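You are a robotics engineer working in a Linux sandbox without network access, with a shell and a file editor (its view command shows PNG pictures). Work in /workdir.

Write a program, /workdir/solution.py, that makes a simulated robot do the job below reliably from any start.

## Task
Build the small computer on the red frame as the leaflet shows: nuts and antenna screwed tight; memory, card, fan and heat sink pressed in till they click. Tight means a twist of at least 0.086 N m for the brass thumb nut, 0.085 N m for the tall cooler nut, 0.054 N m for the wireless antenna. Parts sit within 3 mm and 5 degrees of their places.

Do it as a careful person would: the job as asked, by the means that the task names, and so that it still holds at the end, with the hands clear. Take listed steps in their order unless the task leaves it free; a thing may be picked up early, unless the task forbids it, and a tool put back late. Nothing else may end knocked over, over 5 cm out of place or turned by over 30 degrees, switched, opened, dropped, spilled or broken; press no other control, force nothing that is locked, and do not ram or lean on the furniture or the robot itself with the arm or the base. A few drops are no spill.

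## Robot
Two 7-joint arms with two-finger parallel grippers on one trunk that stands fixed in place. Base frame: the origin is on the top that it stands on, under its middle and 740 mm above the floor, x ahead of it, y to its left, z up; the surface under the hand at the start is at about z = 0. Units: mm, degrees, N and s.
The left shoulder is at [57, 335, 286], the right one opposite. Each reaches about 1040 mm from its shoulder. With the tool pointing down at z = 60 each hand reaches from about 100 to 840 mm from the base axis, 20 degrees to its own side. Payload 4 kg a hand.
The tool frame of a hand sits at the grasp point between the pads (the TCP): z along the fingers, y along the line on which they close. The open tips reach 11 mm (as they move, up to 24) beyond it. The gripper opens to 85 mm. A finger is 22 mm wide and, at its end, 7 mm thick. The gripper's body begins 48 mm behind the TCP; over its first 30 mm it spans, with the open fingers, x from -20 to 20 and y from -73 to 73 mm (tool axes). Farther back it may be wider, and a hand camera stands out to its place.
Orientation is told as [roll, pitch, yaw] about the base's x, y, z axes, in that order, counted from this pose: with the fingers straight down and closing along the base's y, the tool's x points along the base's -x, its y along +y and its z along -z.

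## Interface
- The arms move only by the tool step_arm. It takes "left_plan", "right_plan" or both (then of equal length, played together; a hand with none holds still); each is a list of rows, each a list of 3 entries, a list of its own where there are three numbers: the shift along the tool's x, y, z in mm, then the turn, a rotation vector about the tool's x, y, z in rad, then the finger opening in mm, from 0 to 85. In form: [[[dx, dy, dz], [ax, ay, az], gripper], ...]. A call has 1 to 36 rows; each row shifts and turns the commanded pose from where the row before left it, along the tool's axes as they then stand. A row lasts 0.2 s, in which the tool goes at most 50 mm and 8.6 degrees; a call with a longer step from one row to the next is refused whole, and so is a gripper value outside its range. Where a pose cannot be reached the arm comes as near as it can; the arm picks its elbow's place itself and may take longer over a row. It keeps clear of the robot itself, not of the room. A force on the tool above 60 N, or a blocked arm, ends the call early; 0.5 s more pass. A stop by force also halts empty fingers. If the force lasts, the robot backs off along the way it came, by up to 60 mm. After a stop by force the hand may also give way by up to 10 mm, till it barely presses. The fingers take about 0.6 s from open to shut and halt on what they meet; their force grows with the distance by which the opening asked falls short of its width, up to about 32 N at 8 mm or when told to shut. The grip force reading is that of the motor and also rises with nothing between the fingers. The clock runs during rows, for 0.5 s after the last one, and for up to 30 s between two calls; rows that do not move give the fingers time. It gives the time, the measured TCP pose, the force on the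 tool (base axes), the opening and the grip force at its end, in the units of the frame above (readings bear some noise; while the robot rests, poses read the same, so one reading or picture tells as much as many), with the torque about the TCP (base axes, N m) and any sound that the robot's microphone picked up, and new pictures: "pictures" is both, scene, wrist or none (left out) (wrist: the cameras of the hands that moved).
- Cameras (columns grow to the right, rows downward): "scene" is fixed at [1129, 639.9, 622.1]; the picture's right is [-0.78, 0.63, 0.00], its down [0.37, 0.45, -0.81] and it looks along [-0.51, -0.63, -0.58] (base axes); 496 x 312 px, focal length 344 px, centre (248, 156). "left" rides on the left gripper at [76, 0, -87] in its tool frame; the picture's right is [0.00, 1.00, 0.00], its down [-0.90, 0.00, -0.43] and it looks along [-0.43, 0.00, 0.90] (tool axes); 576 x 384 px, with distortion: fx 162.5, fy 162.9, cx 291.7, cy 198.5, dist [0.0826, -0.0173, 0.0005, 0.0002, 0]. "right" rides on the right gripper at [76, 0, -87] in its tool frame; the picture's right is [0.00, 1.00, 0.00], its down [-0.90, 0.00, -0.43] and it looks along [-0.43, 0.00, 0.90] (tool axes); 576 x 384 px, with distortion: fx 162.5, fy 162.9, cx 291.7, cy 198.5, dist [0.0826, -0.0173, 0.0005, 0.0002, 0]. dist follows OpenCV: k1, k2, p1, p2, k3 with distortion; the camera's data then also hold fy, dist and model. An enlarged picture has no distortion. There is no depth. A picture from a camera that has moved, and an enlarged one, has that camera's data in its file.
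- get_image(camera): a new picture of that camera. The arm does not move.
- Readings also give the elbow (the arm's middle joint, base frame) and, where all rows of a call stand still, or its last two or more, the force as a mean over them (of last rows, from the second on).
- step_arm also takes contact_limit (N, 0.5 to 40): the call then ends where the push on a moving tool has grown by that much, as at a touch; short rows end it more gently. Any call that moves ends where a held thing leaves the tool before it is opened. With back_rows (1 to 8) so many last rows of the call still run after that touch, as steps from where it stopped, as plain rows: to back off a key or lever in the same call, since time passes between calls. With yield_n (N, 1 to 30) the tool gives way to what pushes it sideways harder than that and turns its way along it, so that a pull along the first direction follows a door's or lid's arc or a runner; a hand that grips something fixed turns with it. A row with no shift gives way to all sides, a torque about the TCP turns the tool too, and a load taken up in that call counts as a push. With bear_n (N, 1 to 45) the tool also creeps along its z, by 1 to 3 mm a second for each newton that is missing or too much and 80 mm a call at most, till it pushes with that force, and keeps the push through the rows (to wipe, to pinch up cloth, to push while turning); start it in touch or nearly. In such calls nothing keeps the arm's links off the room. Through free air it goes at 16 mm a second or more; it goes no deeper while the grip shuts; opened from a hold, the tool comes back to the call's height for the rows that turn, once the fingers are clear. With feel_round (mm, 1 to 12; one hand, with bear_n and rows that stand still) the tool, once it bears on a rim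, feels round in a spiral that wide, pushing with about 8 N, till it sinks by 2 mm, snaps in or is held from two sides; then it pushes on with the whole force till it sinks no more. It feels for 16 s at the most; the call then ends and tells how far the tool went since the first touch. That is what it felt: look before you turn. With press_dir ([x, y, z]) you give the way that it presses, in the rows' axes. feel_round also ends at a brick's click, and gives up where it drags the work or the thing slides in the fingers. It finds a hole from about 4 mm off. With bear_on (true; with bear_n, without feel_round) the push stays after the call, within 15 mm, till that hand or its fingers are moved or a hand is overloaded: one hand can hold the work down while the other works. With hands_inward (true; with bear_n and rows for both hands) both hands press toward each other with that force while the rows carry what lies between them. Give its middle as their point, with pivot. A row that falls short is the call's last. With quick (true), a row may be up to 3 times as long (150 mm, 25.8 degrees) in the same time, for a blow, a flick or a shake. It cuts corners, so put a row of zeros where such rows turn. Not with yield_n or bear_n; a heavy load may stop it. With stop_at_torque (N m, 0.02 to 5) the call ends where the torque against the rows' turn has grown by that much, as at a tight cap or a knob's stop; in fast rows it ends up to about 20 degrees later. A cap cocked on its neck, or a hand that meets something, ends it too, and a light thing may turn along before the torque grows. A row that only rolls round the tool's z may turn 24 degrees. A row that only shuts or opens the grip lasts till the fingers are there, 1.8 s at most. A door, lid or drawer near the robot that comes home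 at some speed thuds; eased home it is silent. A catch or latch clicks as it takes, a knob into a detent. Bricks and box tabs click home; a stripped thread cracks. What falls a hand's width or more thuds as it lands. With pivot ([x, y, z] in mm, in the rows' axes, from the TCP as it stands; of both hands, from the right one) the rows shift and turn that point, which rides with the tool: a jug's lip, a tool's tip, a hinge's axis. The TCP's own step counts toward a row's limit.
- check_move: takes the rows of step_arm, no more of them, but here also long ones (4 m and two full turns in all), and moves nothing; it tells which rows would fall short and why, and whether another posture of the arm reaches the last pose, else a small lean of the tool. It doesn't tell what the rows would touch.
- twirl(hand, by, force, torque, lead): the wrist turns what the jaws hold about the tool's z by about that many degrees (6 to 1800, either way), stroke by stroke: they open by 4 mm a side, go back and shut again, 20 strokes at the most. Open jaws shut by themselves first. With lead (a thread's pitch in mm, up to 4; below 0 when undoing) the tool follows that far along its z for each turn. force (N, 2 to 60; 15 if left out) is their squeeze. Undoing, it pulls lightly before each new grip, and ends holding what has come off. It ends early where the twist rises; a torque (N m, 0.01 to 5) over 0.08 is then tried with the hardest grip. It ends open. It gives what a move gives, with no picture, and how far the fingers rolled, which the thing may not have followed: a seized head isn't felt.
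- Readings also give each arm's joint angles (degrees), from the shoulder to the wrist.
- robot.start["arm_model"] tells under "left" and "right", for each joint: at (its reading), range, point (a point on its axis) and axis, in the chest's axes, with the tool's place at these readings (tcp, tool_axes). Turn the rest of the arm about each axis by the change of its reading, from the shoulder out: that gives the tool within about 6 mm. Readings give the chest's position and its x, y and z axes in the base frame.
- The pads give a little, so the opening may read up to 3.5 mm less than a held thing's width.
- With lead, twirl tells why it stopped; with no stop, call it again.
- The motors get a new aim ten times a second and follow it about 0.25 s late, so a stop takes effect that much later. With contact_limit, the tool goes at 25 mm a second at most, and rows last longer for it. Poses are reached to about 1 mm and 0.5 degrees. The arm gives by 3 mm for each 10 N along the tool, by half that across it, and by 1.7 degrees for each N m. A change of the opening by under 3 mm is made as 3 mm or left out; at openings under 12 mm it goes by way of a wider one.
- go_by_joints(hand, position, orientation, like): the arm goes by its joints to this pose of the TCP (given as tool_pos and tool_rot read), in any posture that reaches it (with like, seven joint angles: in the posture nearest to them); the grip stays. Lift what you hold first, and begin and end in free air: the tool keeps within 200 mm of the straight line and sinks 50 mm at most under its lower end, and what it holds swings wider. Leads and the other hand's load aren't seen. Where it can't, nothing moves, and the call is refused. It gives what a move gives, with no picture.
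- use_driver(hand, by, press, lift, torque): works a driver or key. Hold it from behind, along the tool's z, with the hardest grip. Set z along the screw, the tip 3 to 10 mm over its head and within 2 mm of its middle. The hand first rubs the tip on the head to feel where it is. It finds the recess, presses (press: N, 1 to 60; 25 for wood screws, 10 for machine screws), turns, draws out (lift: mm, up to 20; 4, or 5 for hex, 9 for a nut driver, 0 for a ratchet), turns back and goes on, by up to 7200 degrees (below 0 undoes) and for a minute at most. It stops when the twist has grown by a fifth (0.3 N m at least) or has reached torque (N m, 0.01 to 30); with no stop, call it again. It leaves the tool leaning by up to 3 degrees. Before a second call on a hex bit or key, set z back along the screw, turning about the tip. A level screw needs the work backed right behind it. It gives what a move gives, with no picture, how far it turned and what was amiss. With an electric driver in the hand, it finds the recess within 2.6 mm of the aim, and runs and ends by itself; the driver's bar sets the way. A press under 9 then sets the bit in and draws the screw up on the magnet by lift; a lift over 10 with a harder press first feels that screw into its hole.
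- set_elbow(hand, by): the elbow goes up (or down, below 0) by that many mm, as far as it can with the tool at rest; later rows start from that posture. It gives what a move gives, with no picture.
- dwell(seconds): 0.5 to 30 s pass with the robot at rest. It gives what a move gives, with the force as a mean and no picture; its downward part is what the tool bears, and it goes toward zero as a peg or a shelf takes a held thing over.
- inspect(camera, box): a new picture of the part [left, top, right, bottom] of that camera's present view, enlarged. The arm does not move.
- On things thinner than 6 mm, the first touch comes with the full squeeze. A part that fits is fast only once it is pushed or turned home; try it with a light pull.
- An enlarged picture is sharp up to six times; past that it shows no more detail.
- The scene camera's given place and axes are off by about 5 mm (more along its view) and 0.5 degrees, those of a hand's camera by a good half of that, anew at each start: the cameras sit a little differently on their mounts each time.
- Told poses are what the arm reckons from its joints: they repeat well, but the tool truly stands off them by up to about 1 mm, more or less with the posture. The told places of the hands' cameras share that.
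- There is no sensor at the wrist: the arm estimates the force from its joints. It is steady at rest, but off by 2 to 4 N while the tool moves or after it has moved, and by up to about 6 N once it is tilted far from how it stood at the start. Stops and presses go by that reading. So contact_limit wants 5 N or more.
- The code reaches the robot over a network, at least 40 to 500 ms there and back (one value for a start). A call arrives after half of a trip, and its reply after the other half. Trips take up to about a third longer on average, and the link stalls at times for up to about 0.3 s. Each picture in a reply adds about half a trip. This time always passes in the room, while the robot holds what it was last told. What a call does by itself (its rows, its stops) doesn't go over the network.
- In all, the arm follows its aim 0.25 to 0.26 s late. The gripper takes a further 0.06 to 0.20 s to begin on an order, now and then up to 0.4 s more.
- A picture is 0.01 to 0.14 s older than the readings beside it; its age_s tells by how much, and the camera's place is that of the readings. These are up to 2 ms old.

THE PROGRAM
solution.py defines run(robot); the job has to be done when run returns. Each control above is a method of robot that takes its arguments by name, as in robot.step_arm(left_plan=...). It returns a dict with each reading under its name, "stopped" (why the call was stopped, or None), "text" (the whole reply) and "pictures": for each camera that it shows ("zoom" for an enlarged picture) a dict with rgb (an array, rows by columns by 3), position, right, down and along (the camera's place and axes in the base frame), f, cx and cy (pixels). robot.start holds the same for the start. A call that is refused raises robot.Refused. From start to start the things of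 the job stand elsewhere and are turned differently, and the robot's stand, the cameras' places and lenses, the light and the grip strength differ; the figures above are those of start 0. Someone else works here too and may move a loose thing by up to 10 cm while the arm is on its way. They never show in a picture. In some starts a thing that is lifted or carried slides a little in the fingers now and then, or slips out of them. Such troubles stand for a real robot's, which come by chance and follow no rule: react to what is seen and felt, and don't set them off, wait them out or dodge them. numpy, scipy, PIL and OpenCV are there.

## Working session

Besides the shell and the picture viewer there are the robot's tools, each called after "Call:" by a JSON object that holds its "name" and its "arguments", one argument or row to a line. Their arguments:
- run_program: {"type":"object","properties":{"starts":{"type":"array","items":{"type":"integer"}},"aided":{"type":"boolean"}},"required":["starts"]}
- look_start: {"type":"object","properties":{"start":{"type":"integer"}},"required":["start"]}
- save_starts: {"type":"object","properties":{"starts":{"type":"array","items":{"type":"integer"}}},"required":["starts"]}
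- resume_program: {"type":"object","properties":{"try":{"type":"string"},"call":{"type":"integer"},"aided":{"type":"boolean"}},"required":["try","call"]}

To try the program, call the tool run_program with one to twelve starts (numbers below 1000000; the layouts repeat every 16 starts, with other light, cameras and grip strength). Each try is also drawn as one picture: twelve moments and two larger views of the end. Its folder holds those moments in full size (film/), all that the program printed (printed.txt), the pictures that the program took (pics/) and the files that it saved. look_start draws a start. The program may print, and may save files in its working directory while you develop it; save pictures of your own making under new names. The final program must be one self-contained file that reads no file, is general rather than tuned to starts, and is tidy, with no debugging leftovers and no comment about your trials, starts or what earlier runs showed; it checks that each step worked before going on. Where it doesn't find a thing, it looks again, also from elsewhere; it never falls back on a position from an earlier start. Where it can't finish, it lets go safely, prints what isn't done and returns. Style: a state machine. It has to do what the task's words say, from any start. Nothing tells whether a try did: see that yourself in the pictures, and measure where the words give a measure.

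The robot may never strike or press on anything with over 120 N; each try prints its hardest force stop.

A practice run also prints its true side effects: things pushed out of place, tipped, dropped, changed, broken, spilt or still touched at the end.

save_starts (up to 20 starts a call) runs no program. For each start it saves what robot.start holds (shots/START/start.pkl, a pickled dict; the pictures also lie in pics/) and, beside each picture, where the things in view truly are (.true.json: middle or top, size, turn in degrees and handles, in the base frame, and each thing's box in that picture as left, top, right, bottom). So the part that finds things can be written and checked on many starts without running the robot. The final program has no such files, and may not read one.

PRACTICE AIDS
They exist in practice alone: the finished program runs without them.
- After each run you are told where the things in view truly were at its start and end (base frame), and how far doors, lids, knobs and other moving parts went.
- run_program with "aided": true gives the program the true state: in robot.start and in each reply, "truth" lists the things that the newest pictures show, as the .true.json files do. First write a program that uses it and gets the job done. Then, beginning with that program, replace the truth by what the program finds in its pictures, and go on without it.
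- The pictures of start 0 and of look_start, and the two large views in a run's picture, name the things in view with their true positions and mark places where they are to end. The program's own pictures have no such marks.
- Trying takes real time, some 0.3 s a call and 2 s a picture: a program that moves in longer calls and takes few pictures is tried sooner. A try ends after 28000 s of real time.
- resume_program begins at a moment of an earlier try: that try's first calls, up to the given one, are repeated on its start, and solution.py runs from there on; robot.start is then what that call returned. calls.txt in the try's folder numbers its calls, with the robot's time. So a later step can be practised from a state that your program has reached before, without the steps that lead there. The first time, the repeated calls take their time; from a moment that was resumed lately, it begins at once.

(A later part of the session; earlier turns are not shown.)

```bash
cd /workdir && cat src/e_arm.py && cat dev_head.py
```

```text
# --------------------------------------------------------------------------
# The arms.
# --------------------------------------------------------------------------

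class Trouble(Exception):
    """A step didn't work out."""


class Dropped(Trouble):
    """The held thing is no longer between the fingers."""


@dataclass
class Load:
    """A part in a hand: the grip that was meant, its pose in the tool's frame, the fingers' opening and the marks that
    it showed when it was taken, and how often it has missed its seat since."""
    part: object
    grip: object
    pose: np.ndarray
    opening: float
    marks: np.ndarray = None
    misses: int = 0


class Arm:
    """One arm with its gripper and its camera."""

    UPPER, FORE, WRIST = 420.8, 314.4, 309.5    # shoulder to elbow, elbow to wrist, wrist to TCP
    REACH = 728.0                               # shoulder to wrist, with the elbow still a little bent
    GIVE = np.array([0.15, 0.15, 0.3])          # mm for each newton, along the tool's axes
    MOUNT = shift(76.35, 0, -87.25) @ turn(Y, -25.5) @ turn(Z, 90)      # the camera, as told, in the tool's frame

    def __init__(self, robot, name):
        self.robot, self.name = robot, name
        self.side = 1 if name == 'left' else -1
        start = robot.start
        self.shoulder = np.add(start['chest position'], start['arm_model'][name]['point'][1])
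        self.heard, self.load, self.asked = [], None, 85.0
        self.lens, self.mount_error, self.tones = View(start['pictures'][name]), np.eye(4), None
        self.anchor, self.bias = np.zeros((2, 3))       # added to the places told of the camera and of the tool
        self.note(start)
        self.resync()
        self.rest_pose = self.posed((400, 500 * self.side, 330), -Z, 0)

    # -- readings

    def note(self, reply):
        position, angles = reply[self.name + '_tool_pos'], reply[self.name + '_tool_rot']
        self.pose = shift(position + self.bias)
        self.pose[:3, :3] = Rotation.from_euler('xyz', angles, degrees=True).as_matrix() @ DOWNWARD[:3, :3]
        self.opening = reply[self.name + '_grip_width']
        self.force = np.array(reply[self.name + '_force'])
        self.roll = self.side * reply[self.name + '_joint angles'][6]
        self.time, self.said = reply['time'], reply['text']
        self.heard += re.findall(r'heard: (.*)', self.said)
        if self.load:
            self.load.part.pose = self.pose @ self.load.pose

    def resync(self):
        self.aim, self.samples = self.pose, 1

    @property
    def twisted(self):
        """Whether the fingers' opening tells that the load no longer lies between them as it did."""
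        return abs(self.opening - self.load.opening) > 2.5

    # -- reach

    def limbs(self, poses):
        """Where the elbow, held up, and the wrist are."""
        wrist = poses[..., :3, 3] - self.WRIST * poses[..., :3, 2]
        stretch = np.linalg.norm(wrist - self.shoulder, axis=-1, keepdims=True)
        way = (wrist - self.shoulder) / stretch
        along = np.minimum((stretch ** 2 + self.FORE ** 2 - self.UPPER ** 2) / (2 * stretch), self.FORE)
        return wrist - along * way + np.sqrt(np.maximum(self.FORE ** 2 - along ** 2, 0)) * unit(Z - way[..., 2:] * way), wrist

    def posture(self, poses):
        """The wrist's distance from the shoulder and the angles of its three joints; at a roll of 0 the camera is outermost."""
        elbow, wrist = self.limbs(poses)
        forearm, axis = unit(wrist - elbow), poses[..., :3, 2]
        hinge = unit(np.cross(forearm, axis))
        return (np.linalg.norm(wrist - self.shoulder, axis=-1), angle_about(forearm, unit(np.cross(Z, wrist - self.shoulder)), hinge),
                angle_between(forearm, axis), angle_about(axis, hinge, -poses[..., :3, 1]))

    def effort(self, poses, lift=0.0, beyond=0.0):
        """How awkward these poses are; infinite where the arm can't take them or rise from them by the lift. They may be
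        so far beyond its reach, where a slight lean does no harm."""
        stretch, twist, bend, roll = self.posture(raised(poses, lift))
        elbow, wrist = self.limbs(poses)
        able = ((stretch > 265) & (stretch <= self.REACH + beyond) & (np.abs(twist) < 110) & (bend > 12) & (bend < 110) & (np.abs(roll) < 150)
                & (self.side * wrist[..., 1] > -290) & (self.side * poses[..., 1, 3] > -300))
        excess = [(stretch - 700) / 40, (np.abs(roll) - 100) / 50, (40 - bend) / 25, (np.abs(twist) - 70) / 40]
        return np.where(able, (np.maximum(excess, 0) ** 2).sum(0), np.inf)

    def posed(self, position, axis, roll):
        pose = axes_pose(position, np.cross(axis, np.subtract(position, self.shoulder)), axis)
        return pose @ turn(Z, roll - self.posture(pose)[3])

    def within_reach(self, pose, limit=REACH - 2):
        """The pose, leaning outward about the TCP as far as is needed to reach it."""
        leans = np.arange(0, 50, 0.5)[:, None] * unit(np.cross(pose[:3, 3] - self.shoulder, Z))
        wrists = pose[:3, 3] - self.WRIST * Rotation.from_rotvec(leans, degrees=True).apply(pose[:3, 2].copy())
        return nudged(pose, np.r_[0, 0, 0, leans[np.maximum(np.linalg.norm(wrists - self.shoulder, axis=1), limit).argmin()]])

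    def aimed(self, point, back, roll):
        """The tool pointing at a point from so far back, as upright as the arm can hold it."""
        axis = self.within_reach(self.posed(point + back * Z, -Z, roll))[:3, 2]
        return self.posed(point - back * axis, axis, roll)

    def off(self, pose, part, spare=8.0):
        """The tool's pose, drawn up along its fingers' faces till their tips are over the part."""
        way = unit(Z - pose[2, 1] * pose[:3, 1])
        lowest = carry(pose, box_corners(((-11, -20, 0), (11, 20, 25.5))))[:, 2].min()
        return self.within_reach(shift(way / way[2] * max(part.corners[:, 2].max() + spare - lowest, spare)) @ pose, self.REACH + 2)

    def sweep(self, start, end):
        """Poses from start to end, along which the hand rolls the way that its last joint allows."""
        first, last = self.posture(start)[3], self.posture(end)[3]
        first -= 360 * round((first - self.roll) / 360)
        count = 1 + int(max(abs(last - first) / 16, apart(start, end)[0] / 45, angle_between(start[:3, 2], end[:3, 2]) / 12))
        poses = []
        for share in np.arange(1, count) / count:
            between = start + share * (end - start)
            poses.append(self.within_reach(self.posed(between[:3, 3], unit(between[:3, 2]), first + share * (last - first))))
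        return poses + [end]

    # -- moves

    def rows(self, poses, step):
        """Rows through the poses; a number among them is the fingers' opening from there on."""
        rows, here = [], self.aim
        for goal in poses:
            if np.ndim(goal) == 0:
                self.asked = float(goal)
                continue
            distance, angle = apart(here, goal)
            count = int(np.ceil(max(distance / step, angle / 8.4) - 1e-4))
            stride = gap(here, goal) / max(count, 1)
            for _ in range(count):
                axes = here[:3, :3].T
                rows.append([(axes @ stride[:3]).tolist(), np.radians(axes @ stride[3:]).tolist(), self.asked])
                here = nudged(here, stride)
        return rows

    def rest_rows(self, count):
        return [[[0, 0, 0], [0, 0, 0], self.asked]] * count

    def roll_rows(self, degrees, advance=0.0):
        count = max(1, int(np.ceil(abs(degrees) / 23.5)))
        return [[[0, 0, advance / count], [0, 0, np.radians(degrees / count)], self.asked]] * count

    def play(self, rows, **options):
        """Runs rows; returns why they were cut short, or None."""
        for first in range(0, len(rows), 36):
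            reply = self.robot.step_arm(**{self.name + '_plan': rows[first:first + 36]}, **options)
            self.note(reply)
            if reply['stopped']:
                self.resync()
            if self.load and ('left the tool' in self.said or self.opening < self.load.grip.widths[0] - 5):
                raise Dropped('it slipped out of the fingers')
            if reply['stopped']:
                return reply['stopped']
        return None

    def move(self, *poses, step=46.0, rest=0, **options):
        """Goes through the poses in straight lines; returns why it was cut short, or None."""
        stopped = self.play(self.rows(poses, step) + self.rest_rows(rest), **options)
        distance, angle = apart(self.pose, poses[-1])
        if stopped or distance > 3 or angle > 2:
            self.resync()
        else:
            # The rows count from the commanded pose, which the readings show only to within the joints' play.
            self.samples = min(self.samples + 1, 3)
            self.aim = nudged(poses[-1], gap(poses[-1], self.pose) / self.samples)
        return stopped

    def go(self, *poses, **options):
        """A move through free air, which has to arrive."""
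        stopped = self.move(*poses, **options)
        if not stopped and 3 < apart(self.pose, poses[-1])[0] < 30:
            stopped = self.move(poses[-1], step=15, rest=2)
        distance, angle = apart(self.pose, poses[-1])
        if stopped or distance > 6 or angle > 4:
            raise Trouble(f'the {self.name} arm did not arrive ({stopped or "out of reach"})')

    def creep(self, *poses, step=4.5):
        """Goes slowly till it arrives or touches something; tells whether it arrived."""
        stopped = self.move(*poses, step=step, contact_limit=7)
        if apart(self.pose, poses[-1])[0] > 1.5:
            self.resync()
            stopped = self.move(poses[-1], step=min(step, 3), contact_limit=9)
        return apart(self.pose, poses[-1])[0] < (2.5 if stopped else 4.5)

    def sink_to(self, height):
        """Comes straight down to a height, as exactly as the joints' friction allows."""
        for _ in range(7):
            over = self.pose[2, 3] - height
            if -0.6 < over < 0.45:
                break
            aim = raised(self.aim, -over + (2.5 if over < 0 else 0.5 if over > 1.5 else 0))
            if not self.play(self.rows([aim], 3) + self.rest_rows(1)):
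                self.aim = aim

    def push(self, force, **options):
        """Pushes straight down with this force, from a touch, and lets up again; returns what the robot said of it."""
        stopped = self.play(self.rest_rows(10), bear_n=force, press_dir=(-self.pose[2, :3]).tolist(), **options)
        said = self.said
        self.resync()
        if not stopped:
            self.aim = self.pose @ shift(-force * self.GIVE * self.pose[2, :3])
            self.move(self.pose, step=3)
        return said

    def feel_round(self):
        """Lets what is held sink into an opening that it has just missed; tells whether it was felt to be in."""
        return 'held from two sides' in self.push(8, feel_round=3)

    def grip(self, opening):
        self.asked = float(np.clip(opening, 0, 85))
        self.play(self.rest_rows(3))

    def stroke(self, degrees, back, width, pitch):
        """Turns what is between the fingers, following its thread, lets go of it and rolls back."""
        advance, self.asked = pitch * degrees / 360, width - 2
        rows = self.rest_rows(2) + self.roll_rows(degrees, advance) + self.rest_rows(2)
        self.asked = slack(width)
        stopped = self.play(rows + self.rest_rows(2) + self.roll_rows(-back, -advance) + self.rest_rows(1))
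        self.resync()
        if stopped:
            raise Trouble(f'the turning was stopped ({stopped})')

    def twirl(self, **options):
        """Tells whether the twist rose to the torque that was asked for."""
        self.note(self.robot.twirl(hand=self.name, **options))
        self.resync()
        self.asked = min(self.opening, 85.0)
        return 'rose to the torque' in self.said

    def unwind(self):
        """Goes by the joints to a plain posture, elbow up, at the arm's own side."""
        goal = self.rest_pose
        angles = Rotation.from_matrix(goal[:3, :3] @ DOWNWARD[:3, :3]).as_euler('xyz', degrees=True)
        like = [-self.side * heading(goal[:3, 3] - self.shoulder), 10, 0, 90, 0, 80, 0]
        try:
            self.note(self.robot.go_by_joints(hand=self.name, position=goal[:3, 3].tolist(), orientation=angles.tolist(), like=like))
            self.resync()
        except self.robot.Refused:
            self.go(*self.sweep(self.aim, goal))

    # -- pictures

    def look(self, box):
        picture = self.robot.inspect(camera=self.name, box=[round(v) for v in box])['pictures']['zoom']
        view = View({**picture, 'position': picture['position'] + self.anchor}, self.mount_error, self.tones, opening=self.opening)
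        view.tool = view.told @ inverse(self.MOUNT)
        # The tool's readings stand a little off its camera's; they are brought into line with the pictures.
        miss = gap(self.pose, view.tool)[:3]
        self.bias, self.pose = self.bias + miss / 2, view.tool
        self.aim = shift(miss / 2) @ self.aim
        return view

    def look_at(self, points, margin=10.0):
        """An enlarged picture that takes in these points."""
        camera = self.pose @ self.MOUNT @ self.mount_error
        pixels = self.lens.project(np.atleast_2d(points), camera)
        size = np.array([self.lens.width, self.lens.height])
        spare = margin * self.lens.focal[0] / np.linalg.norm(np.mean(np.atleast_2d(points), 0) - camera[:3, 3])
        low, high = np.clip(pixels.min(0) - spare, 0, size), np.clip(pixels.max(0) + spare, 0, size)
        half = size * np.clip(((high - low) / size).max(), 1 / 6, 0.8) / 2
        middle = np.clip((low + high) / 2, half, size - half)
        return self.look([*(middle - half), *(middle + half)])


# ======== development harness ========
import os, pickle, sys, time, traceback
np.set_printoptions(precision=1, suppress=True, linewidth=200)
TRUE_NAMES={MOTHERBOARD:'mother',SUPPLY:'power',CARD:'card',DRIVE:'drive',MEMORY:'memory',COOLER:'cooler block',FAN:'fan',PROCESSOR:'processor',HEAT_SINK:'sink',THUMB_NUT:'thumb',TALL_NUT:'tall',ANTENNA:'antenna'}
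class Watchdog(BaseException): pass
class Watched:
    """Counts calls and real time; logs; keeps the newest truth."""
    def __init__(s,robot,calls,minutes):
        s.r,s.left,s.end=robot,calls,time.time()+60*minutes; s.start,s.Refused=robot.start,robot.Refused; s.truth=[]; s.n=0; s.t=0
        s.log=open('log.txt','w'); s.seen={}
    def say(s,*a): print(*a,file=s.log,flush=True)
    def __getattr__(s,name):
        def call(**k):
            s.n+=1
            if s.n>s.left or time.time()>s.end: raise Watchdog()
            try: r=getattr(s.r,name)(**k)
            except s.Refused as e: s.say('#%d'%s.n,name,'REFUSED',e); raise
            s.t=r.get('time',s.t); t=r.get('truth')
            if t is not None and r.get('pictures'):
                s.truth=t if isinstance(t,list) else t['things']
                for x in s.truth: s.seen[(x['name'],tuple(x['centre']))]=x
            h=k.get('hand') or k.get('camera') or ('left' if 'left_plan' in k else 'right')
            if name!='inspect' and h!='scene':
                extra=' | '.join(l for l in r['text'].split('\n') if not re.match(r'(left|right)_|chest|time|(left|right) joints|truth',l)).split('; the commanded')[0][:230]
                s.say('#%d t%.0f'%(s.n,s.t),name[:5],h[0],len(k.get(h+'_plan',())),{a:b for a,b in k.items() if a in('contact_limit','bear_n','feel_round','torque','by')} or '',r[h+'_tool_pos'],r[h+'_tool_rot'],'F',r[h+'_force'],'w',r[h+'_grip_width'],'J7',r[h+'_joint angles'][6],extra)
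            else: s.say('#%d t%.0f'%(s.n,s.t),name,h,k.get('box'))
            return r
        return call
def frozen(v): return {k:x for k,x in v.__dict__.items() if k not in('smooth','hsv','edges')}
def true_error(w,thing,pose=None):
    pose=thing.pose if pose is None else pose; m=carry(pose,thing.shape.middle)
    ts=[t for t in w.truth if TRUE_NAMES.get(thing.kind,'~') in t['name']]
    if not ts: return 'no truth'
    t=min(ts,key=lambda t:np.linalg.norm(m-t['centre'])); n=thing.kind.turns
    yaw=wrapped((heading(pose[:3,0])-t['yaw']+90)*n)/n if n else 0
    return 'err %s foot %+.1f yaw %+.1f tilt %.0f/%.0f'%((m-t['centre'])[:2],thing.shape.heights(pose)[0]-t['foot_top_z'][0],yaw,angle_between(pose[:3,2],Z),t['tilt'])
def dump_bench(b):
    tag=lambda t:(t.kind.name if t.kind else None,t.shape.bounds,t.pose)
    return dict(frame=b.frame.pose,mat=b.mat.pose,fixtures=[tag(t) for t in b.fixtures],loose=[tag(t) for t in b.loose],mounted=[tag(t) for t in b.mounted])
```

```bash
cd /workdir && for s in 81 82 83 84 85 86 88 89 91 93 94 95; do echo "--- $s"; awk '/== pick processor/{p=1} /== choose cooler/{p=0} p' runs/022_start$s/log.txt | grep -E "FOLLOW|HEIGHT|set_back|feel_round|MATCH|^#.* (3  |4 \{'contact_limit': 22|2[0-9]  )" | sed -E 's/ F \[[^]]*\]//; s/J7 [-0-9.]*//; s/real [0-9]*//' | cut -c1-150 | head -${N:-22}; done 2>&1 | grep -vE "w (44|43|0\.0|2[0-9])" | head -190
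```

```text
--- 81
#245 t722 step_ l 3  [730.6, 420.4, 55.0] [-0.2, 0.6, 179.9] w 40.8  
#248 t726 step_ l 3  [731.0, 420.2, 41.4] [0.3, 0.3, 179.9] w 34.7  
  FOLLOW pic 88 first  err [0.5 0.5] foot -0.4 yaw -0.0 tilt 0/1
#250 t727 step_ l 4 {'contact_limit': 22} [730.6, 420.5, 59.2] [0.3, 0.3, 179.9] w 34.7  
#252 t734 step_ l 25  [612.1, -19.8, 86.8] [0.0, 0.0, 180.0] w 34.7  
  FOLLOW pic 89 slid 0.0 0.0  err [ 0.5 -0.4] foot -0.2 yaw -0.0 tilt 0/1
  FOLLOW pic 90 slid 0.1 0.2  err [-0.2  0.6] foot -0.3 yaw -0.0 tilt 0/1
  HEIGHT 0.0 rest 0.0 []
  MATCH processor True pic 91 0.65 [611.4 -19.6  31.6] err [0.4 0.4] foot -0.4 yaw +0.0 tilt 0/0
--- 82
#245 t750 step_ l 3  [729.8, 322.3, 37.5] [0.0, 5.0, 89.9] w 40.0  
  FOLLOW pic 88 first  err [ 0.1 -0.1] foot +0.5 yaw -0.1 tilt 0/2
#247 t752 step_ l 4 {'contact_limit': 22} [729.8, 322.2, 55.1] [0.0, 5.0, 89.9] w 40.0  
#249 t760 step_ l 25  [609.9, -117.8, 83.1] [0.0, 5.0, 89.9] w 40.0  
  FOLLOW pic 89 slid 0.1 0.1  err [-0.1 -1.3] foot +0.1 yaw -0.2 tilt 0/2
  FOLLOW pic 90 slid 0.3 0.4  err [ 0.3 -1.3] foot +0.4 yaw -0.2 tilt 0/2
#256 t787 step_ l 10 {'bear_n': 8, 'feel_round': 3} [612.0, -117.9, 52.6] [-0.2, 5.3, 91.7] w 40.0  the left tool went since the first touch: [2.1, -0
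== set_back processor t788  it does not go in
#259 t790 step_ l 3  [612.8, -117.4, 109.6] [-0.1, 5.4, 91.3] w 40.0  
  FOLLOW pic 92 slid 0.1 0.5  err [ 0.1 -0.4] foot +1.1 yaw -0.4 tilt 1/2
  FOLLOW pic 93 slid 0.1 0.1  err [ 0.3 -1.4] foot +0.7 yaw -0.4 tilt 0/2
  HEIGHT 2.6 rest 0.0 []
  MATCH processor True pic 94 0.59 [ 610.1 -120.1   31.5] err [-0.9 -0.1] foot -0.5 yaw +0.3 tilt 0/0
--- 83
#246 t754 step_ l 3  [780.0, 372.4, 37.6] [-0.1, 4.5, 90.1] w 39.9  
  FOLLOW pic 89 first  err [-0.1  0.7] foot -0.4 yaw +0.1 tilt 0/1
#248 t756 step_ l 4 {'contact_limit': 22} [779.6, 372.5, 55.8] [0.0, 4.5, 90.1] w 39.9  
#250 t764 step_ l 25  [658.8, -66.4, 85.2] [-0.2, 5.0, 89.3] w 37.6  
  FOLLOW pic 90 slid 0.0 0.0  err [ 1.8 -0.6] foot +4.7 yaw +0.4 tilt 0/8
  FOLLOW pic 91 slid 0.0 0.0  err [ 1.2 -0.8] foot +4.6 yaw +0.3 tilt 0/8
#257 t784 step_ l 10 {'bear_n': 8, 'feel_round': 3} [664.3, -75.7, 54.5] [0.1, 4.7, 89.1] w 37.6  the left tool went since the first touch: [4.3, -8.3
== set_back processor t785  it does not go in
#260 t788 step_ l 3  [664.1, -76.2, 109.7] [-0.5, 4.9, 89.0] w 37.6  
  FOLLOW pic 93 slid 0.0 0.0  err [ 1.4 -0.8] foot +4.6 yaw -0.4 tilt 0/8
  FOLLOW pic 94 slid 0.0 0.0  err [ 1.  -0.3] foot +4.2 yaw -0.0 tilt 0/8
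#270 t814 step_ l 10 {'bear_n': 8, 'feel_round': 3} [664.4, -75.4, 54.7] [0.0, 5.0, 88.8] w 37.6  the left tool went since the first touch: [4.4, -8.1
== set_back processor t815  it does not go in
#273 t818 step_ l 3  [664.0, -75.4, 109.4] [-0.8, 5.4, 88.8] w 37.6  
  FOLLOW pic 96 slid 0.0 0.0  err [1.1 0. ] foot +4.0 yaw -0.0 tilt 0/8
  FOLLOW pic 97 slid 0.0 0.0  err [1.3 0. ] foot +4.2 yaw -0.0 tilt 0/8
#283 t844 step_ l 10 {'bear_n': 8, 'feel_round': 3} [661.7, -75.1, 54.5] [-0.2, 5.0, 86.9] w 37.6  the left tool went since the first touch: [1.8, -7.
== set_back processor t845  it does not go in
#286 t848 step_ l 3  [661.2, -75.2, 110.6] [-0.8, 5.2, 86.9] w 37.6  
--- 84
#209 t643 step_ l 3  [680.4, 368.6, 36.8] [-0.1, 0.2, 89.6] w 40.0  
  FOLLOW pic 75 first  err [ 0.3 -1.5] foot +0.3 yaw -0.0 tilt 0/1
#211 t645 step_ l 4 {'contact_limit': 22} [680.7, 369.1, 54.9] [-0.1, 0.2, 89.6] w 40.0  
#213 t652 step_ l 25  [561.3, -70.7, 83.5] [0.1, 0.0, 90.1] w 40.0  
  FOLLOW pic 76 slid 0.3 0.6  err [-0.  -0.9] foot -0.4 yaw +0.1 tilt 1/1
  FOLLOW pic 77 slid 0.1 0.4  err [-0.5 -1.5] foot +0.5 yaw -0.4 tilt 0/1
  HEIGHT 2.3 rest 0.0 []
  MATCH processor True pic 78 0.58 [560.4 -71.4  32. ] err [ 0.4 -0.4] foot +0.0 yaw -0.3 tilt 0/0
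--- 85
#289 t778 step_ l 3  [779.8, 372.7, 38.0] [0.0, 5.2, 90.1] w 40.1  
  FOLLOW pic 102 first  err [-0.4  0.7] foot +0.3 yaw +0.1 tilt 0/1
#291 t780 step_ l 4 {'contact_limit': 22} [779.6, 372.7, 55.8] [0.0, 5.2, 90.1] w 40.1  
#293 t786 step_ l 25  [659.0, -67.2, 84.2] [0.4, 5.1, 89.5] w 40.1  
  FOLLOW pic 103 slid 0.3 0.5  err [-0.3 -0.2] foot +0.6 yaw +0.5 tilt 1/1
  FOLLOW pic 104 slid 0.0 0.1  err [-0.5  0.3] foot -0.1 yaw +0.4 tilt 0/1
  HEIGHT 2.0 rest 0.0 []
  MATCH processor True pic 105 0.66 [659.4 -69.   32.1] err [-0.6  1. ] foot +0.1 yaw -0.5 tilt 0/0
--- 86
#231 t716 step_ l 3  [730.0, 321.9, 36.9] [-0.1, 5.0, 89.8] w 40.1  
  FOLLOW pic 85 first  err [0.1 0.2] foot -0.1 yaw -0.1 tilt 0/2
#233 t718 step_ l 4 {'contact_limit': 22} [729.8, 322.0, 55.5] [-0.1, 5.0, 89.8] w 40.1  
#235 t725 step_ l 25  [611.0, -118.0, 84.6] [0.0, 4.9, 89.8] w 40.1  
  FOLLOW pic 86 slid 0.1 0.1  err [-0.3  0.3] foot +0.5 yaw -0.2 tilt 0/2
  FOLLOW pic 87 slid 0.1 0.1  err [0.1 0.3] foot +0.6 yaw -0.1 tilt 0/2
#242 t745 step_ l 10 {'bear_n': 8, 'feel_round': 3} [604.8, -120.2, 52.6] [0.0, 4.9, 91.3] w 40.1  the left tool went since the first touch: [-6.1, -2
== set_back processor t746  it does not go in
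#245 t749 step_ l 3  [604.4, -119.7, 110.3] [0.1, 4.8, 91.3] w 40.1  
  FOLLOW pic 89 slid 0.3 0.1  err [0.2 0.5] foot +0.3 yaw +0.4 tilt 0/2
  FOLLOW pic 90 slid 0.2 0.1  err [-0.2  0.8] foot +0.4 yaw +0.4 tilt 0/2
#255 t775 step_ l 10 {'bear_n': 8, 'feel_round': 3} [605.9, -116.7, 52.6] [0.3, 5.0, 89.7] w 40.1  the left tool went since the first touch: [-4.0, 1.
  HEIGHT 3.1 rest 0.0 []
  MATCH processor True pic 91 0.76 [ 606.3 -118.9   33.2] err [0.3 0.1] foot -0.5 yaw -0.0 tilt 5/4
== set_back processor t791  it sits 3.2 mm aside, 1.7 mm high and 5 degrees off
--- 88
#267 t809 step_ l 3  [780.0, 371.5, 37.9] [-0.1, 4.9, 89.7] w 40.0  
  FOLLOW pic 95 first  err [-0.2 -0.3] foot +1.6 yaw +0.0 tilt 0/3
#269 t811 step_ l 4 {'contact_limit': 22} [780.1, 371.8, 55.9] [-0.1, 4.9, 89.7] w 40.0  
#271 t818 step_ l 25  [657.4, -66.4, 82.9] [-0.1, 5.0, 90.9] w 40.0  
  FOLLOW pic 96 slid 0.2 0.7  err [-0.7 -0.7] foot +0.2 yaw -0.1 tilt 1/3
  FOLLOW pic 97 slid 0.1 0.3  err [-0.5 -0.8] foot +0.9 yaw -0.1 tilt 1/3
  HEIGHT 2.3 rest 0.0 []
  MATCH processor True pic 98 0.69 [657.9 -68.   32.4] err [-0.1 -0. ] foot +0.4 yaw +0.0 tilt 0/0
--- 89
#252 t687 step_ l 3  [731.1, 323.2, 40.0] [-0.3, 4.7, 90.0] w 38.0  
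#253 t688 step_ l 3  [730.4, 322.7, 37.4] [-0.2, 4.9, 90.0] w 48.4  
== set_back processor t688  the fingers did not shut on it
  MATCH processor True pic 89 0.92 [730.5 321.5  19.2] err [0.5 0.5] foot +0.2 yaw -0.0 tilt 0/0
#268 t711 step_ l 3  [729.7, 323.2, 37.5] [-0.2, 5.1, 91.0] w 40.0  
  FOLLOW pic 92 first  err [0.5 0.3] foot +0.1 yaw -0.1 tilt 0/1
#270 t713 step_ l 4 {'contact_limit': 22} [730.1, 323.2, 56.0] [-0.2, 5.1, 91.0] w 40.0  
#272 t720 step_ l 25  [609.4, -116.3, 84.0] [-0.1, 5.0, 90.1] w 40.0  
  FOLLOW pic 93 slid 0.1 0.1  err [0.5 0.7] foot -0.2 yaw +0.1 tilt 0/1
  FOLLOW pic 94 slid 0.1 0.1  err [1.  0.1] foot +0.4 yaw +0.1 tilt 0/1
  HEIGHT 1.8 rest 0.0 []
  MATCH processor True pic 95 0.59 [ 610.5 -118.4   31.5] err [0.5 1.6] foot -0.5 yaw +0.3 tilt 0/0
--- 91
#221 t629 step_ l 3  [779.1, 372.2, 36.6] [0.2, 4.9, 90.2] w 40.0  
  FOLLOW pic 81 first  err [-0.6 -0.4] foot +0.5 yaw +0.1 tilt 0/1
#223 t631 step_ l 4 {'contact_limit': 22} [779.5, 372.5, 54.3] [0.2, 4.9, 90.2] w 40.0  
#225 t637 step_ l 25  [659.4, -66.9, 83.4] [-0.1, 5.3, 89.7] w 40.0  
  FOLLOW pic 82 slid 0.1 0.0  err [-0.5  0.4] foot +0.2 yaw -0.1 tilt 0/2
  FOLLOW pic 83 slid 0.1 0.1  err [-0.7  0. ] foot +0.2 yaw -0.1 tilt 0/2
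#232 t662 step_ l 10 {'bear_n': 8, 'feel_round': 3} [656.6, -67.1, 52.4] [-0.1, 5.4, 88.3] w 40.0  the left tool went since the first touch: [-4.7, -0
== set_back processor t662  it does not go in
#235 t664 step_ l 3  [656.9, -66.5, 108.6] [-0.1, 5.3, 88.2] w 40.0  
  FOLLOW pic 85 slid 0.2 0.5  err [-0.1 -0. ] foot -0.3 yaw +0.7 tilt 0/1
  FOLLOW pic 86 slid 0.2 0.6  err [-0.4  0.8] foot +0.9 yaw +0.7 tilt 0/1
#245 t694 step_ l 10 {'bear_n': 8, 'feel_round': 3} [664.9, -66.7, 52.0] [0.1, 5.5, 89.3] w 40.0  the left tool went since the first touch: [3.6, 1.4,
  HEIGHT 3.0 rest 0.0 []
  MATCH processor True pic 87 0.65 [664.8 -69.2  33.4] err [-0.2  1.8] foot -0.7 yaw -0.1 tilt 5/4
== set_back processor t711  it sits 3.9 mm aside, 2.0 mm high and 5 degrees off
#255 t719 step_ r 26  [400.4, -501.4, 330.5] [-0.2, 0.1, 154.0] w 85.1  
--- 93
#286 t850 step_ l 3  [779.5, 372.6, 37.7] [-0.1, 4.9, 90.0] w 40.0  
  FOLLOW pic 103 first  err [-0.8  0.3] foot +1.4 yaw +0.1 tilt 0/3
#288 t853 step_ l 4 {'contact_limit': 22} [779.2, 372.5, 56.3] [-0.3, 4.9, 90.0] w 40.0  
#290 t860 step_ l 25  [660.2, -66.9, 83.3] [0.0, 4.8, 89.9] w 40.0  
  FOLLOW pic 104 slid 0.1 0.3  err [-0.1 -0.2] foot +1.0 yaw -0.1 tilt 0/4
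  FOLLOW pic 105 slid 0.2 0.2  err [-0.6 -0.5] foot +1.3 yaw -0.1 tilt 0/4
  HEIGHT 1.3 rest 0.0 []
  MATCH processor True pic 106 0.64 [659.8 -69.3  32.1] err [-0.2  0.7] foot +0.1 yaw +0.3 tilt 0/0
--- 94
#211 t607 step_ l 3  [780.0, 371.8, 38.5] [0.2, 5.0, 90.1] w 40.0  
  FOLLOW pic 75 first  err [ 0.4 -0.1] foot -0.1 yaw +0.1 tilt 0/1
#213 t609 step_ l 4 {'contact_limit': 22} [779.8, 371.8, 55.5] [-0.2, 4.6, 90.1] w 40.0  
#215 t615 step_ l 25  [659.0, -68.5, 83.8] [-0.2, 5.0, 90.0] w 40.0  
  FOLLOW pic 76 slid 0.2 0.3  err [ 0.4 -0.6] foot -0.1 yaw -0.0 tilt 0/2
  FOLLOW pic 77 slid 0.1 0.3  err [ 0.5 -0.2] foot -0.7 yaw -0.0 tilt 0/1
  HEIGHT 1.6 rest 0.0 []
  MATCH processor True pic 78 0.64 [660.  -70.   31.5] err [-0.  0.] foot -0.5 yaw -0.1 tilt 0/0
--- 95
#215 t665 step_ l 3  [679.5, 369.6, 36.8] [0.3, -0.1, 89.8] w 40.1  
  FOLLOW pic 75 first  err [-0.8 -0.9] foot -0.1 yaw -0.2 tilt 0/0
#217 t667 step_ l 4 {'contact_limit': 22} [679.6, 369.0, 54.8] [0.3, -0.1, 89.8] w 40.1  
#219 t674 step_ l 25  [558.9, -69.5, 83.8] [-0.1, -0.1, 89.9] w 40.1  
  FOLLOW pic 76 slid 0.1 0.4  err [-1.2 -1. ] foot -0.4 yaw -0.1 tilt 0/0
  FOLLOW pic 77 slid 0.2 0.4  err [-1.6 -0.9] foot -0.4 yaw -0.1 tilt 1/1
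  HEIGHT 1.5 rest 0.0 []
  MATCH processor True pic 78 0.69 [558.6 -70.2  32.2] err [-1.4 -1.2] foot +0.2 yaw -0.6 tilt 0/0
```

```bash
cd /workdir && for s in 82 84 85 86 88 89 91 93 94 95; do echo "--- $s"; awk '/== seat processor/{p=1} /== (verify|set_back) processor/{p=0} p' runs/022_start$s/log.txt | grep -E "HEIGHT|^#" | sed -E 's/J7 [-0-9.]*//; s/real [0-9]*//; s/stopped in row.*/STOP/; s/step_ //; s/the left tool went since the first touch//' | cut -c1-150 | head -14; done; grep -n "def socket\|SOCKET\|BOARD = " -A14 src/b_shapes.py | head -60
```

```text
--- 82
#253 t766 l 2  [610.1, -117.7, 56.6] [0.0, 5.0, 89.9] F [-2.6, -1.0, -3.3] w 40.0  
#254 t768 l 6 {'contact_limit': 7} [610.3, -117.4, 52.3] [0.0, 5.0, 89.9] F [-2.5, -0.6, -1.9] w 40.0  STOP
#255 t770 l 4 {'contact_limit': 9} [609.9, -117.5, 52.2] [-0.2, 5.1, 89.4] F [-1.7, -2.0, 3.2] w 40.0  
#256 t787 l 10 {'bear_n': 8, 'feel_round': 3} [612.0, -117.9, 52.6] [-0.2, 5.3, 91.7] F [-7.1, 1.6, 6.8] w 40.0  : [2.1, -0.2, 0.2]
#257 t788 l 1  [611.7, -117.4, 52.6] [0.0, 5.5, 90.7] F [-5.4, -0.1, 3.4] w 40.0  
#266 t803 l 2  [610.0, -118.1, 56.0] [0.0, 4.7, 89.7] F [-0.4, 2.1, 0.2] w 40.0  
#267 t805 l 6 {'contact_limit': 7} [610.2, -117.9, 52.1] [0.0, 4.7, 89.7] F [-2.1, 3.1, 6.5] w 40.0  
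#268 t806 l 4 {'contact_limit': 9} [610.3, -117.9, 52.0] [-0.2, 4.8, 90.1] F [-2.8, 3.3, 12.1] w 40.0  
  HEIGHT 2.6 rest 0.0 []
#269 t809 l 3  [610.2, -117.8, 52.1] [0.0, 4.7, 90.2] F [-0.6, 1.4, 0.7] w 44.6  
#270 t810 l 2  [609.4, -117.1, 62.5] [0.0, 4.7, 90.2] F [-1.8, 1.2, -0.8] w 44.6  
#271 t812 l 3  [610.2, -117.8, 70.9] [-0.2, 4.8, 90.2] F [-2.8, 1.0, -0.8] w 44.6  
--- 84
#217 t657 l 2  [560.8, -70.4, 56.2] [0.0, 0.1, 90.0] F [-1.5, -0.9, -0.4] w 40.0  
#218 t659 l 6 {'contact_limit': 7} [560.4, -71.0, 51.8] [0.0, 0.0, 90.0] F [-1.9, -0.5, 0.5] w 40.0  STOP
#219 t661 l 3 {'contact_limit': 9} [560.5, -71.2, 51.7] [0.0, 0.1, 89.6] F [-2.3, -0.4, 5.5] w 40.0  
  HEIGHT 2.3 rest 0.0 []
#220 t662 l 3  [560.4, -71.1, 51.7] [0.0, 0.0, 89.6] F [-1.4, -0.4, -0.1] w 44.9  
#221 t664 l 2  [560.2, -71.0, 67.4] [0.0, 0.1, 89.5] F [-0.6, -1.6, 0.2] w 44.9  
#222 t665 l 3  [560.7, -71.1, 70.6] [0.0, 0.0, 89.6] F [-0.7, -2.2, -0.2] w 44.9  
--- 85
#297 t791 l 2  [659.5, -66.9, 57.0] [0.0, 5.5, 89.5] F [-0.3, 2.4, 0.4] w 40.1  
#298 t793 l 6 {'contact_limit': 7} [659.9, -67.4, 52.3] [-0.1, 5.4, 89.5] F [-2.5, 2.6, 5.5] w 40.1  
#299 t794 l 3 {'contact_limit': 9} [659.9, -67.3, 52.2] [0.0, 5.8, 89.5] F [-2.7, 2.9, 9.5] w 40.1  
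  HEIGHT 2.0 rest 0.0 []
#300 t796 l 3  [659.9, -67.3, 52.3] [0.0, 5.7, 89.5] F [-1.0, 1.3, 0.1] w 44.9  
#301 t797 l 2  [658.8, -66.6, 63.2] [0.2, 6.2, 89.6] F [-1.2, 0.6, 1.3] w 44.9  
#302 t798 l 3  [660.3, -67.7, 71.1] [-0.1, 5.8, 89.5] F [0.7, 2.1, -0.5] w 44.9  
--- 86
#239 t731 l 2  [611.2, -117.8, 56.1] [0.0, 4.9, 89.8] F [-0.1, -0.1, -0.9] w 40.1  
#240 t733 l 6 {'contact_limit': 7} [611.0, -117.8, 52.6] [-0.1, 4.9, 89.5] F [-1.2, 0.0, 5.2] w 40.1  
#241 t735 l 4 {'contact_limit': 9} [610.9, -117.8, 52.5] [-0.2, 4.9, 89.5] F [-1.7, 1.3, 12.4] w 40.1  
#242 t745 l 10 {'bear_n': 8, 'feel_round': 3} [604.8, -120.2, 52.6] [0.0, 4.9, 91.3] F [-0.3, -2.4, 8.7] w 40.1  : [-6.1, -2.4, 0.2]
#243 t746 l 1  [605.0, -119.0, 52.6] [0.0, 5.0, 91.3] F [0.3, -2.0, 5.7] w 40.1  
#252 t762 l 2  [610.0, -117.7, 56.1] [-0.1, 4.6, 89.9] F [-1.2, 1.6, -0.7] w 40.1  
#253 t764 l 6 {'contact_limit': 7} [609.8, -117.6, 52.4] [0.0, 4.6, 89.9] F [-0.4, 0.5, 0.4] w 40.1  STOP
#254 t765 l 4 {'contact_limit': 9} [609.8, -117.8, 52.3] [0.0, 4.5, 89.4] F [-2.2, 1.8, 6.6] w 40.1  
#255 t775 l 10 {'bear_n': 8, 'feel_round': 3} [605.9, -116.7, 52.6] [0.3, 5.0, 89.7] F [-2.7, 0.3, 0.9] w 40.1  : [-4.0, 1.3, 0.3] | STOP
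  HEIGHT 3.1 rest 0.0 []
#256 t777 l 3  [607.3, -116.8, 52.7] [0.2, 5.0, 89.7] F [1.9, -2.3, -0.3] w 44.9  
#257 t778 l 2  [606.1, -117.0, 72.7] [0.3, 5.0, 89.7] F [-2.2, 1.2, -0.7] w 44.9  
#289 t853 r 2  [608.9, -119.4, 60.1] [0.0, 0.5, -90.4] F [-1.0, 1.6, 2.4] w 34.8  
#290 t856 r 7 {'contact_limit': 7} [609.6, -119.5, 54.1] [-0.2, 0.5, -90.4] F [-1.8, 0.2, 7.6] w 34.8  
--- 88
#275 t824 l 2  [657.4, -66.5, 56.9] [-0.2, 4.9, 90.8] F [0.8, 0.3, 0.7] w 40.0  
#276 t826 l 6 {'contact_limit': 7} [657.1, -66.5, 52.5] [-0.1, 4.8, 90.8] F [1.4, -0.2, 2.6] w 40.0  STOP
#277 t828 l 3 {'contact_limit': 9} [657.4, -66.8, 52.3] [0.0, 4.1, 90.9] F [-2.0, 1.6, 7.6] w 40.0  
  HEIGHT 2.3 rest 0.0 []
#278 t830 l 3  [657.2, -66.7, 52.4] [0.1, 4.1, 90.9] F [0.6, -0.2, 1.2] w 44.8  
#279 t831 l 2  [658.1, -66.1, 66.9] [0.1, 4.1, 90.9] F [-0.9, -1.6, -0.6] w 44.8  
#280 t833 l 3  [656.6, -66.9, 71.1] [0.1, 4.1, 90.9] F [2.0, -0.1, -1.0] w 44.8  
--- 89
#276 t724 l 2  [609.8, -117.1, 57.0] [-0.1, 5.1, 90.1] F [-1.8, 1.0, -1.3] w 40.0  
#277 t726 l 6 {'contact_limit': 7} [610.1, -117.3, 52.2] [-0.1, 5.0, 90.1] F [-4.5, 1.0, 3.6] w 40.0  
#278 t727 l 3 {'contact_limit': 9} [610.1, -117.3, 52.1] [-0.1, 5.0, 90.1] F [-6.7, 1.8, 8.7] w 40.0  
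  HEIGHT 1.8 rest 0.0 []
#279 t729 l 3  [610.0, -117.1, 52.2] [-0.1, 5.0, 90.1] F [-3.0, -0.5, -1.0] w 44.8  
#280 t730 l 2  [610.5, -116.1, 63.4] [0.2, 5.4, 90.6] F [-0.1, 1.6, -3.9] w 44.8  
#281 t731 l 3  [610.3, -117.9, 70.8] [0.0, 5.0, 90.1] F [-0.7, -1.2, -1.4] w 44.8  
--- 91
#229 t642 l 2  [660.5, -66.4, 57.1] [0.2, 4.9, 90.2] F [-1.0, -0.1, 0.8] w 40.0  
#230 t643 l 6 {'contact_limit': 7} [661.0, -67.1, 52.1] [0.0, 4.9, 89.8] F [-1.6, 1.0, 6.0] w 40.0  
#231 t645 l 4 {'contact_limit': 9} [661.3, -67.1, 52.0] [-0.1, 4.9, 90.2] F [-3.8, 3.0, 12.2] w 40.0  
#232 t662 l 10 {'bear_n': 8, 'feel_round': 3} [656.6, -67.1, 52.4] [-0.1, 5.4, 88.3] F [-3.4, -1.7, 9.2] w 40.0  : [-4.7, -0.1, 0.2]
#233 t662 l 1  [656.6, -65.8, 52.5] [-0.1, 5.4, 88.2] F [-2.6, 0.4, 4.4] w 40.0  
#242 t674 l 2  [660.5, -67.6, 55.7] [0.0, 4.7, 90.5] F [-0.5, 1.1, 0.8] w 40.0  
#243 t676 l 6 {'contact_limit': 7} [660.5, -67.9, 51.8] [0.0, 4.7, 90.5] F [-3.5, 1.9, 5.5] w 40.0  
#244 t677 l 3 {'contact_limit': 9} [661.4, -68.2, 52.0] [0.0, 5.2, 90.5] F [-6.6, 4.2, 12.0] w 40.0  
#245 t694 l 10 {'bear_n': 8, 'feel_round': 3} [664.9, -66.7, 52.0] [0.1, 5.5, 89.3] F [-0.8, 1.6, 8.2] w 40.0  : [3.6, 1.4, 0.0]
#246 t695 l 1  [664.6, -67.1, 52.2] [-0.1, 5.5, 88.5] F [1.3, -0.7, 4.7] w 40.0  
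  HEIGHT 3.0 rest 0.0 []
#247 t696 l 3  [663.4, -67.5, 51.6] [0.1, 5.5, 88.5] F [-3.6, -0.3, 0.7] w 44.5  
#248 t698 l 2  [662.6, -66.9, 67.9] [-0.1, 5.6, 88.5] F [-1.2, -0.1, -0.9] w 44.8  
#249 t699 l 3  [664.7, -67.5, 71.7] [0.1, 5.3, 88.8] F [-0.2, 2.0, -1.2] w 44.8  
--- 93
#294 t865 l 2  [660.5, -66.8, 57.0] [0.1, 4.8, 89.4] F [1.0, -1.4, -1.4] w 40.0  
#295 t868 l 6 {'contact_limit': 7} [660.7, -67.6, 53.6] [0.1, 4.8, 89.4] F [-1.0, -1.8, -0.5] w 40.0  STOP
#296 t869 l 4 {'contact_limit': 9} [660.3, -67.4, 51.7] [-0.1, 5.0, 89.9] F [-0.5, -3.4, 3.9] w 40.0  
  HEIGHT 1.3 rest 0.0 []
#297 t871 l 3  [660.3, -67.4, 51.6] [0.0, 4.9, 89.9] F [-0.9, -1.9, 0.3] w 44.8  
#298 t872 l 2  [659.9, -66.8, 67.8] [0.0, 4.9, 89.9] F [1.0, -0.4, 0.5] w 44.8  
--- 94
#219 t620 l 2  [659.3, -68.5, 58.1] [0.1, 4.7, 90.0] F [-1.4, -1.3, -0.1] w 40.0  
#220 t622 l 6 {'contact_limit': 7} [659.7, -68.8, 52.6] [0.0, 4.7, 90.0] F [-1.8, -0.8, 4.6] w 40.0  
#221 t623 l 3 {'contact_limit': 9} [659.7, -68.6, 52.6] [-0.1, 5.2, 90.0] F [-2.7, 1.5, 10.7] w 40.0  
  HEIGHT 1.6 rest 0.0 []
#222 t624 l 3  [659.7, -68.5, 52.6] [0.0, 5.3, 90.0] F [0.5, -1.5, 1.3] w 44.9  
#223 t625 l 2  [658.9, -69.1, 64.6] [-0.1, 5.4, 90.0] F [-0.8, -1.2, 0.5] w 44.9  
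#224 t626 l 3  [659.5, -68.2, 69.9] [0.0, 5.3, 90.0] F [-0.1, -2.6, 2.3] w 44.9  
--- 95
#223 t680 l 2  [558.4, -69.3, 55.9] [-0.1, -0.1, 89.9] F [-0.8, 0.0, -1.1] w 40.1  
#224 t682 l 6 {'contact_limit': 7} [559.0, -69.6, 51.1] [0.0, -0.1, 89.9] F [-2.6, 2.2, 4.7] w 40.1  
#225 t683 l 3 {'contact_limit': 9} [559.2, -69.8, 51.1] [0.0, 0.0, 89.4] F [-4.8, 4.7, 10.5] w 40.1  
  HEIGHT 1.5 rest 0.0 []
#226 t685 l 3  [559.1, -69.8, 51.1] [0.1, -0.1, 89.3] F [-1.3, 1.4, -0.3] w 44.9  
#227 t686 l 2  [558.8, -69.4, 62.8] [0.0, 0.0, 89.3] F [0.7, 1.3, -3.0] w 44.9  
#228 t688 l 3  [558.7, -70.2, 69.4] [0.0, -0.1, 89.3] F [0.2, 1.2, -1.2] w 44.9  
```

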